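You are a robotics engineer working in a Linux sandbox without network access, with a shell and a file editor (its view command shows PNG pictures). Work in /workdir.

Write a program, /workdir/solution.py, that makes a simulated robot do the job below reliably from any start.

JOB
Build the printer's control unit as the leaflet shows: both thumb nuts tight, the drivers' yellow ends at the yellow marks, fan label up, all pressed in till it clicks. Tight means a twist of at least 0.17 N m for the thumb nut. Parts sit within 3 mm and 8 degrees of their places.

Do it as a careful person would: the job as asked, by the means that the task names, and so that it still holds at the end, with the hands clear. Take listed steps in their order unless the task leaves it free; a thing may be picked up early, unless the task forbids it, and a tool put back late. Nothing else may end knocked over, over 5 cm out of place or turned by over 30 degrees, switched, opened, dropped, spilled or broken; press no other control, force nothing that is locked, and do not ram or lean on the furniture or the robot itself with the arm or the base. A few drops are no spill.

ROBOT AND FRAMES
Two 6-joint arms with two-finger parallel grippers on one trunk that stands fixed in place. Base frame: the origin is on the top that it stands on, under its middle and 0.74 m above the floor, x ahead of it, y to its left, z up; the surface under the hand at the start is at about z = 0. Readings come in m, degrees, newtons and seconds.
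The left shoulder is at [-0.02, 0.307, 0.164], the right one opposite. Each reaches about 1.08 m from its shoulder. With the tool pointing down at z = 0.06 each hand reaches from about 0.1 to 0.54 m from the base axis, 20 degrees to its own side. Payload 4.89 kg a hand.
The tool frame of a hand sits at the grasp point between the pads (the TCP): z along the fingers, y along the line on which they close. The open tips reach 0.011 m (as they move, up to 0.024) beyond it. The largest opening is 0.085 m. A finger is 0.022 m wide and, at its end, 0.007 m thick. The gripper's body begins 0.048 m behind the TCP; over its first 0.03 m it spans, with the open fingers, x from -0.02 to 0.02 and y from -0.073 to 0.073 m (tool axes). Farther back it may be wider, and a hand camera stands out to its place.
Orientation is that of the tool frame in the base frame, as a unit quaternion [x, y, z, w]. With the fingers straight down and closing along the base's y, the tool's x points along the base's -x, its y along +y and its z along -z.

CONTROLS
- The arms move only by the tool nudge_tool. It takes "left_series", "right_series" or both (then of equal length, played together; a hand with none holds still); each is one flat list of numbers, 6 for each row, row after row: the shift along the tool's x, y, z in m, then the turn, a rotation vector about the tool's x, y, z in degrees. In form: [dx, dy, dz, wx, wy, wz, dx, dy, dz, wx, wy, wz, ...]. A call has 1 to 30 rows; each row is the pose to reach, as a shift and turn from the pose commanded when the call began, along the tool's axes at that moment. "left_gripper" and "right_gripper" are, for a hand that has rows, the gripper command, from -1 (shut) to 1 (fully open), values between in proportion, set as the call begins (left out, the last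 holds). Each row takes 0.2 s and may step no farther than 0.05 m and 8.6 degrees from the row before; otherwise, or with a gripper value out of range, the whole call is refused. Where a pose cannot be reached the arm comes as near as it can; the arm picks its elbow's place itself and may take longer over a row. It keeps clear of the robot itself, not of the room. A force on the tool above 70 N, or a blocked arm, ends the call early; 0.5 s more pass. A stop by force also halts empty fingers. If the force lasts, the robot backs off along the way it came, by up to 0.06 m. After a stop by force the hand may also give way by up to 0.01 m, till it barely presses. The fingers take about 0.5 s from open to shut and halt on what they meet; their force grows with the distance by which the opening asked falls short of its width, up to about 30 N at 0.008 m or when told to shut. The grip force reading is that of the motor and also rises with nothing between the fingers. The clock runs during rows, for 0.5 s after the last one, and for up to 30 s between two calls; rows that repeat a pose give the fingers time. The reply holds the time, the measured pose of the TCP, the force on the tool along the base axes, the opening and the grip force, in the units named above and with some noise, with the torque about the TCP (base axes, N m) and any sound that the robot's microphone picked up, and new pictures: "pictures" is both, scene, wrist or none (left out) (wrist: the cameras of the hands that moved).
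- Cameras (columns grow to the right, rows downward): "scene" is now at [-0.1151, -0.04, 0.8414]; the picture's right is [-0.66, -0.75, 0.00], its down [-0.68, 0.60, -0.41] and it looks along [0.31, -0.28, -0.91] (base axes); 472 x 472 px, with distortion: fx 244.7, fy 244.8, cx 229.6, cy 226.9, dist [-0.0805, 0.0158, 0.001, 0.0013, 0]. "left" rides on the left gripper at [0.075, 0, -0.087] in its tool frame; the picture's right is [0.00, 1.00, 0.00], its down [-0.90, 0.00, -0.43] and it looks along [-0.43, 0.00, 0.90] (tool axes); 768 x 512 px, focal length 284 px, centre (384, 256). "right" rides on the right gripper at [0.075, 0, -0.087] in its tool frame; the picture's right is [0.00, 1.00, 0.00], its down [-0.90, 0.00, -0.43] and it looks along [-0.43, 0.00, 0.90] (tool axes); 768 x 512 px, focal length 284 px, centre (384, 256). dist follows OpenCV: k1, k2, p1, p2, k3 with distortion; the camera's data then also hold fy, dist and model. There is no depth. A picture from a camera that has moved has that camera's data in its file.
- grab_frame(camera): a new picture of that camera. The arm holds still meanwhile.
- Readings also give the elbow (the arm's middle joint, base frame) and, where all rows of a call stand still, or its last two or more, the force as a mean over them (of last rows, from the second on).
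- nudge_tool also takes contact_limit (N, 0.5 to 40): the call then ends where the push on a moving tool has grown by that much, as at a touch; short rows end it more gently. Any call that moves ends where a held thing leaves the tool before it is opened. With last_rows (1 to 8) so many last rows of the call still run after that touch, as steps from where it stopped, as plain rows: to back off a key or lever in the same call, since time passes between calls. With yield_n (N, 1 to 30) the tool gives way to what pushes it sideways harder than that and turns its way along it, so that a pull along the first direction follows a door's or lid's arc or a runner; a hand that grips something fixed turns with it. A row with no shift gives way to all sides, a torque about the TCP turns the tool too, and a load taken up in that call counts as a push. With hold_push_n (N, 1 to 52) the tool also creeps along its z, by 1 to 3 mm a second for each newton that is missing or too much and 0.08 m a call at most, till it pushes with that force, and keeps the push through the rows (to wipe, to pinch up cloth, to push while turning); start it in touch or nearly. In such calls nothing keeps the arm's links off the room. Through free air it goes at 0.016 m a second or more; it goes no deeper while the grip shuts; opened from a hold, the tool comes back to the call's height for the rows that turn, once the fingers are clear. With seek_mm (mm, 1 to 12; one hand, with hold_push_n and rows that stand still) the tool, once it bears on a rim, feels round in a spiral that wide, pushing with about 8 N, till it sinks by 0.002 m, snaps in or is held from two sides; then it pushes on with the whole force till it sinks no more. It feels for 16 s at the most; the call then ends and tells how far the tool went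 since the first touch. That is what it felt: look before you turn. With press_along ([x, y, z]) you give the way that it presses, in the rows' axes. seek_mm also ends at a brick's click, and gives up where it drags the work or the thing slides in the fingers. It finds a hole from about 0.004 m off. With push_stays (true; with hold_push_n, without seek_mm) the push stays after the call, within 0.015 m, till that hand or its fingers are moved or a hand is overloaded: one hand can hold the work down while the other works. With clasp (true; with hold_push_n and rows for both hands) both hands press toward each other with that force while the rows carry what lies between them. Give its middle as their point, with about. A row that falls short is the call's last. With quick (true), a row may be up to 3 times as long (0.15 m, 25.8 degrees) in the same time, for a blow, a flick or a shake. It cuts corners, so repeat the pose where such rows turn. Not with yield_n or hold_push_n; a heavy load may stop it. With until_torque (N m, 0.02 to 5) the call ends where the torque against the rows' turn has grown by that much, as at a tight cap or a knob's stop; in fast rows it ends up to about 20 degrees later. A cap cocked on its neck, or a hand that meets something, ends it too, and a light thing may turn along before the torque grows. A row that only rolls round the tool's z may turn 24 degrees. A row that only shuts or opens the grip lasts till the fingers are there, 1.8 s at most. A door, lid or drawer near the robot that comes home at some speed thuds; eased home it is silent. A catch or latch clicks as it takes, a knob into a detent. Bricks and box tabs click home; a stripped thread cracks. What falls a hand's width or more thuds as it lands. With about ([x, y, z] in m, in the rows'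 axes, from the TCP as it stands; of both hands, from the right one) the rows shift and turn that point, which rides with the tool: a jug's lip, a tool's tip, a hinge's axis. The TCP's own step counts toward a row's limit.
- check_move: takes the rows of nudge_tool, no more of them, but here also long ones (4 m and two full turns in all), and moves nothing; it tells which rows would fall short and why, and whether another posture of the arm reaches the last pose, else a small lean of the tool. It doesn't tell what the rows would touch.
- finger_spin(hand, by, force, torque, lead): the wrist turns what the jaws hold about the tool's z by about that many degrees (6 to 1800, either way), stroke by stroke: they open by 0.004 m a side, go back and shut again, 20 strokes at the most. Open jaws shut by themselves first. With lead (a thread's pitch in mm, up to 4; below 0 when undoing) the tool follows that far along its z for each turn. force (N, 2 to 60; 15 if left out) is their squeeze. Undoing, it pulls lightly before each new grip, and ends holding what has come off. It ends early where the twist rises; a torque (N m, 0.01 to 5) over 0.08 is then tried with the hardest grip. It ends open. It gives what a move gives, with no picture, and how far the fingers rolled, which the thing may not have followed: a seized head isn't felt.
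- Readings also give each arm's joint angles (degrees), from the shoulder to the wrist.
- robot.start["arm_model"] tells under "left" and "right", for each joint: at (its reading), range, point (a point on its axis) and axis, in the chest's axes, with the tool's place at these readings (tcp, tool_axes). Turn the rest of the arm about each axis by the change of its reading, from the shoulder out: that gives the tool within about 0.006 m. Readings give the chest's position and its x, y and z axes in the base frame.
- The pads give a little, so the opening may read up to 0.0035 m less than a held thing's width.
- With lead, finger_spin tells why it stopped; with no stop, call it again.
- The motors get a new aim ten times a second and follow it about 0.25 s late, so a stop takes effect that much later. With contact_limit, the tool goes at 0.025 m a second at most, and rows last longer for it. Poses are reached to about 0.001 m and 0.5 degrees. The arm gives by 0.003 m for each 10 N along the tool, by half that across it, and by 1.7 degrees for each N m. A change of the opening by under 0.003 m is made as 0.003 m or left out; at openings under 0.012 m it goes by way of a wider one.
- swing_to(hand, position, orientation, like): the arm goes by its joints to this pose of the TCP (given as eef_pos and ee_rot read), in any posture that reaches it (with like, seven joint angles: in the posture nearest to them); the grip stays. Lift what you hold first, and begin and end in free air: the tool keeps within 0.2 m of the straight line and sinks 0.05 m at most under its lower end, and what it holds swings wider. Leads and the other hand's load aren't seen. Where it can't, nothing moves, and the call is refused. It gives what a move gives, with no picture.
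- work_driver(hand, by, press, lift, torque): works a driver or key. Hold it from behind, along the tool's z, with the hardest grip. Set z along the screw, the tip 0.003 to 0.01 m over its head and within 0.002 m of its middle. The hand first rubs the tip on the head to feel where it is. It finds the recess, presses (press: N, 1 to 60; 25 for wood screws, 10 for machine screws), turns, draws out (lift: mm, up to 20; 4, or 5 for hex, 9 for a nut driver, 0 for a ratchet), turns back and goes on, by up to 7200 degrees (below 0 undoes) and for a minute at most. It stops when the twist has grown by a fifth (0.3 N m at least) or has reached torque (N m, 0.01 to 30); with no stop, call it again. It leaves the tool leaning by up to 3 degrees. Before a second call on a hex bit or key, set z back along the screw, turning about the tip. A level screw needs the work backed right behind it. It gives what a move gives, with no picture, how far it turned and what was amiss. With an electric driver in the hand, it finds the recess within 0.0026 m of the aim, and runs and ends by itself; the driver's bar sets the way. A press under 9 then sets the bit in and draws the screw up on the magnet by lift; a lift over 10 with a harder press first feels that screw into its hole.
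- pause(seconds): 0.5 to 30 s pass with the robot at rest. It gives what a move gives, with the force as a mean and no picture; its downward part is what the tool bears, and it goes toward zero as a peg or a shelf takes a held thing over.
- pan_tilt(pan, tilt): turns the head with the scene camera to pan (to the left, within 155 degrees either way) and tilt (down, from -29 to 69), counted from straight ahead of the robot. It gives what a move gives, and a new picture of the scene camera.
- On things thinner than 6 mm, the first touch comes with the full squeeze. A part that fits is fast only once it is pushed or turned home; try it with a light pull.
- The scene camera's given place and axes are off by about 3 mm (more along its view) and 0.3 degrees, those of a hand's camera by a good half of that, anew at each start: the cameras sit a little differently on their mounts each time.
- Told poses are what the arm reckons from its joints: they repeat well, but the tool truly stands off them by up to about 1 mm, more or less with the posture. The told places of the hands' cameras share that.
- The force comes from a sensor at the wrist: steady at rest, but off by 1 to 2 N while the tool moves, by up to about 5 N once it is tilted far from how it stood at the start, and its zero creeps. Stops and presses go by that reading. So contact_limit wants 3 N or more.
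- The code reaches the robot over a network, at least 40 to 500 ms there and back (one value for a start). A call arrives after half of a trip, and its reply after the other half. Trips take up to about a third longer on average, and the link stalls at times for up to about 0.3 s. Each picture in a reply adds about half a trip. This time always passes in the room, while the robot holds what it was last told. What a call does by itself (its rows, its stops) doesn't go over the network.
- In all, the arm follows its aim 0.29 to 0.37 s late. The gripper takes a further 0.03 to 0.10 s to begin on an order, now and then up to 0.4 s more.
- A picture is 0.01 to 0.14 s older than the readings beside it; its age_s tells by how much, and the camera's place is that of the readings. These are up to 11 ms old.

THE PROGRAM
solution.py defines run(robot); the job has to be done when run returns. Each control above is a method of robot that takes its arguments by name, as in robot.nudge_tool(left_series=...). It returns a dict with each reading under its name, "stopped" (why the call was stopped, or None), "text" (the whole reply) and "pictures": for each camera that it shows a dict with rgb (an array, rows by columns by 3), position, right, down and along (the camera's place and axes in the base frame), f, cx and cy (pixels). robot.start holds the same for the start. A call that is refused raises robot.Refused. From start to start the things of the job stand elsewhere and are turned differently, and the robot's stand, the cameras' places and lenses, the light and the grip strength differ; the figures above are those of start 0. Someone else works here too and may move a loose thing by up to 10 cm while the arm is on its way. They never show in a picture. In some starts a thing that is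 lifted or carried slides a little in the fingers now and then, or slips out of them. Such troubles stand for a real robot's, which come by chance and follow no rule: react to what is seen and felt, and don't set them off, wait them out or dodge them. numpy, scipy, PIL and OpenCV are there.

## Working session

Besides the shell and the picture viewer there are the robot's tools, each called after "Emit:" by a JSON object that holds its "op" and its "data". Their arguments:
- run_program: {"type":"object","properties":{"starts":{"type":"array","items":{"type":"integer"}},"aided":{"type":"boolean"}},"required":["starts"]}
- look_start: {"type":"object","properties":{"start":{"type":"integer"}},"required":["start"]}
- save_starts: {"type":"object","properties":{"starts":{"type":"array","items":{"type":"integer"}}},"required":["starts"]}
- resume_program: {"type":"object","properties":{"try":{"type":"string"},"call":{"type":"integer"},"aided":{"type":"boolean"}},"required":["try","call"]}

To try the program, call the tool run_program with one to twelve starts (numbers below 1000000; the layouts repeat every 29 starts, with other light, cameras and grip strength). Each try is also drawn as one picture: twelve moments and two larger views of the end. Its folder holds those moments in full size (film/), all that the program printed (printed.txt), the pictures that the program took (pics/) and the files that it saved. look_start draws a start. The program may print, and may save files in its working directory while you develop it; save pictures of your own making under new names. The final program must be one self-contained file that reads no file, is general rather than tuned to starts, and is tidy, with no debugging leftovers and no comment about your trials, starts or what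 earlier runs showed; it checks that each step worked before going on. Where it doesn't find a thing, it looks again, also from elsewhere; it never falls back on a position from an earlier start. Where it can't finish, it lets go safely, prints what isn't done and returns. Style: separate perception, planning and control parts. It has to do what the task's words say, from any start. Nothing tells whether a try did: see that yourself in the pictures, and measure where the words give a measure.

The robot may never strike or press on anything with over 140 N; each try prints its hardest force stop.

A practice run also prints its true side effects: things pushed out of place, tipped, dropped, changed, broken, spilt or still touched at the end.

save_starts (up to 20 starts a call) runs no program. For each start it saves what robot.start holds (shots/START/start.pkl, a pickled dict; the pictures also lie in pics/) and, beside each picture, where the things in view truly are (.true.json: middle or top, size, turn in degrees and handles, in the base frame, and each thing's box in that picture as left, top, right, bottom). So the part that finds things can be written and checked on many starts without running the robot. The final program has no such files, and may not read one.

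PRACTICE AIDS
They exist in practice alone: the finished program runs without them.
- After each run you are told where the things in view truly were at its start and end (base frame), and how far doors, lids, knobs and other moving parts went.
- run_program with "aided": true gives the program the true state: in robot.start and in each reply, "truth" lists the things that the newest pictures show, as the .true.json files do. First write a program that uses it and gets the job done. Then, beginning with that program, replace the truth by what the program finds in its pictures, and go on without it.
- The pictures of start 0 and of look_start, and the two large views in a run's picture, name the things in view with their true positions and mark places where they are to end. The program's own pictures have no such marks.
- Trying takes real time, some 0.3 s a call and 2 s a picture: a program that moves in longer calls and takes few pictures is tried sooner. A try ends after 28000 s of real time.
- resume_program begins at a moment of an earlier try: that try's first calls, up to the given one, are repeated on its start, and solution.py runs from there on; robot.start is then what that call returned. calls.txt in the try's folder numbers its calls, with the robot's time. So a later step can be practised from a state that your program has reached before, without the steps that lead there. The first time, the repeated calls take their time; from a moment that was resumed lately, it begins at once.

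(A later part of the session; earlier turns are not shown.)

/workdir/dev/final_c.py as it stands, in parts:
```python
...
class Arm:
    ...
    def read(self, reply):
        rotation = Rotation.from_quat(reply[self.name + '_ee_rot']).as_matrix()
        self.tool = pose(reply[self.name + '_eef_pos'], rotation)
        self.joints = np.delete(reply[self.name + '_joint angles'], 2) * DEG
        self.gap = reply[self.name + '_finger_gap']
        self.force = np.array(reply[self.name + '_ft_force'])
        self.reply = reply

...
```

View /workdir/v/b.png

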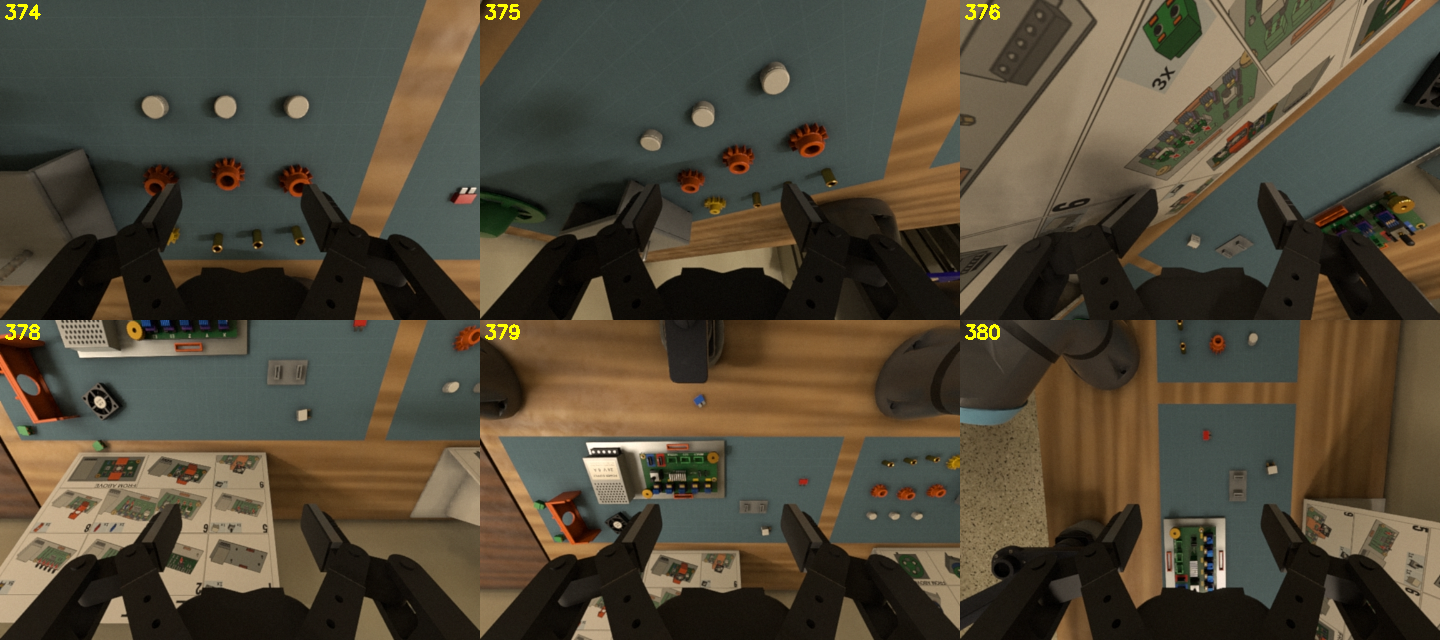

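View /workdir/v/a.png

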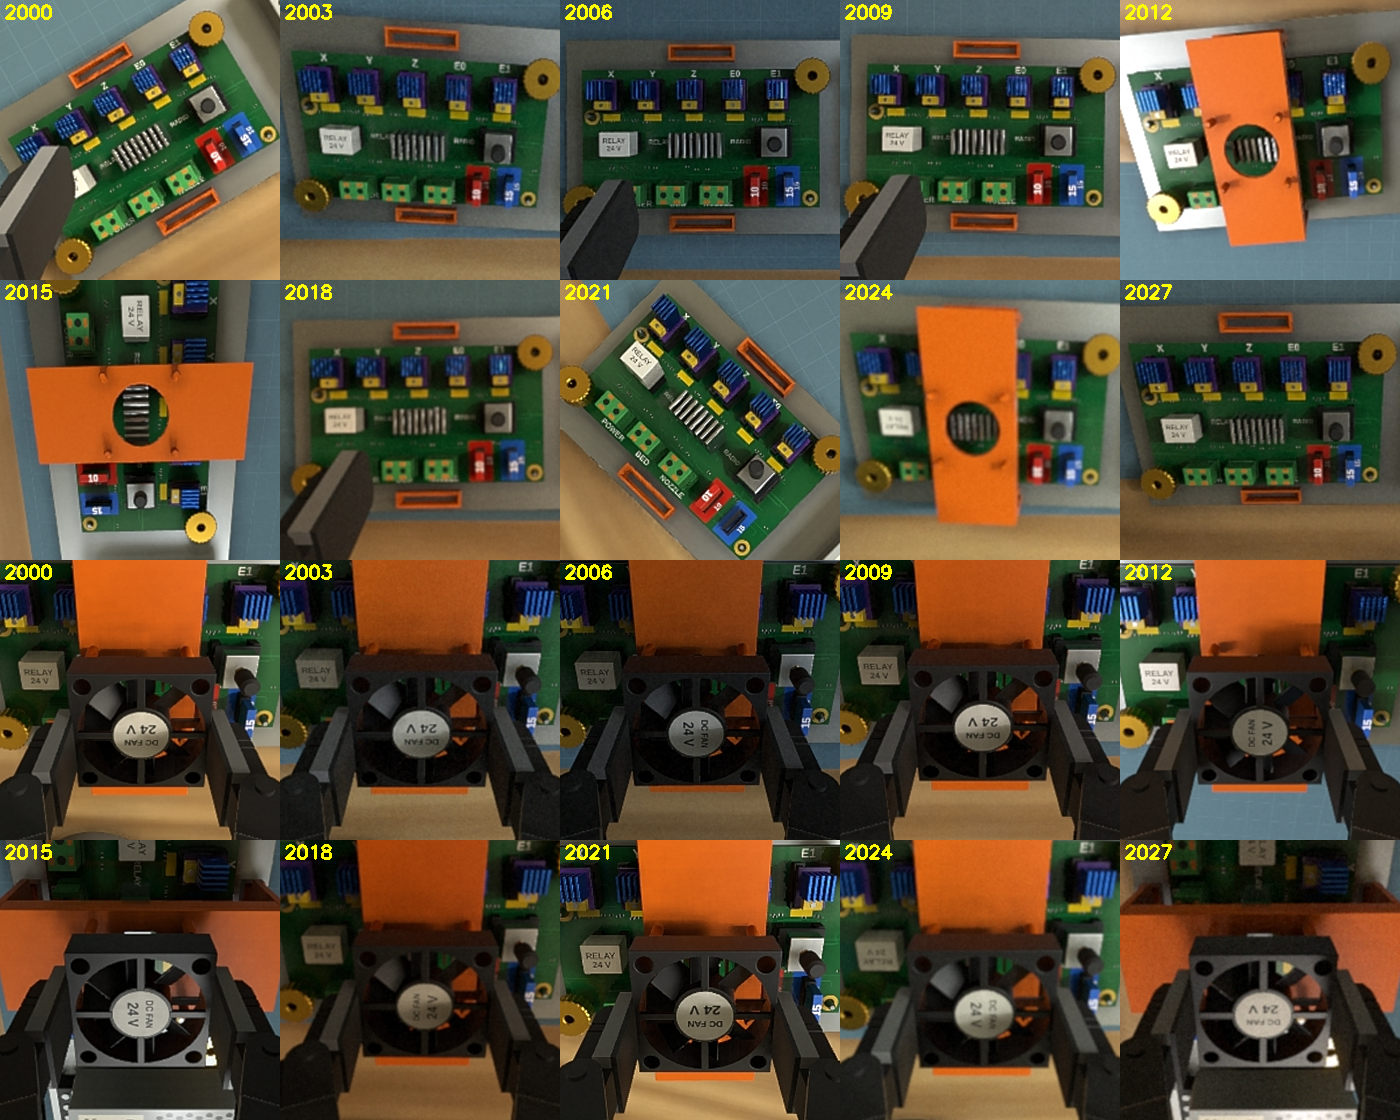

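```bash
cd /workdir && cmp solution.py dev/final_c.py && echo same && python3 -c "import ast;ast.parse(open('solution.py').read());print('parses')" && wc -l solution.py && grep -nE "open\(|truth|pickle|imwrite|\.save\(" solution.py | head
```

```text
same
parses
2495 solution.py
1720:    def into_the_open(self, source):
1765:            ways.append(self.into_the_open(source))
2465:            self.reopen('is not in its seat')
2476:            self.reopen('does not go home')
2482:    def reopen(self, reason):
```

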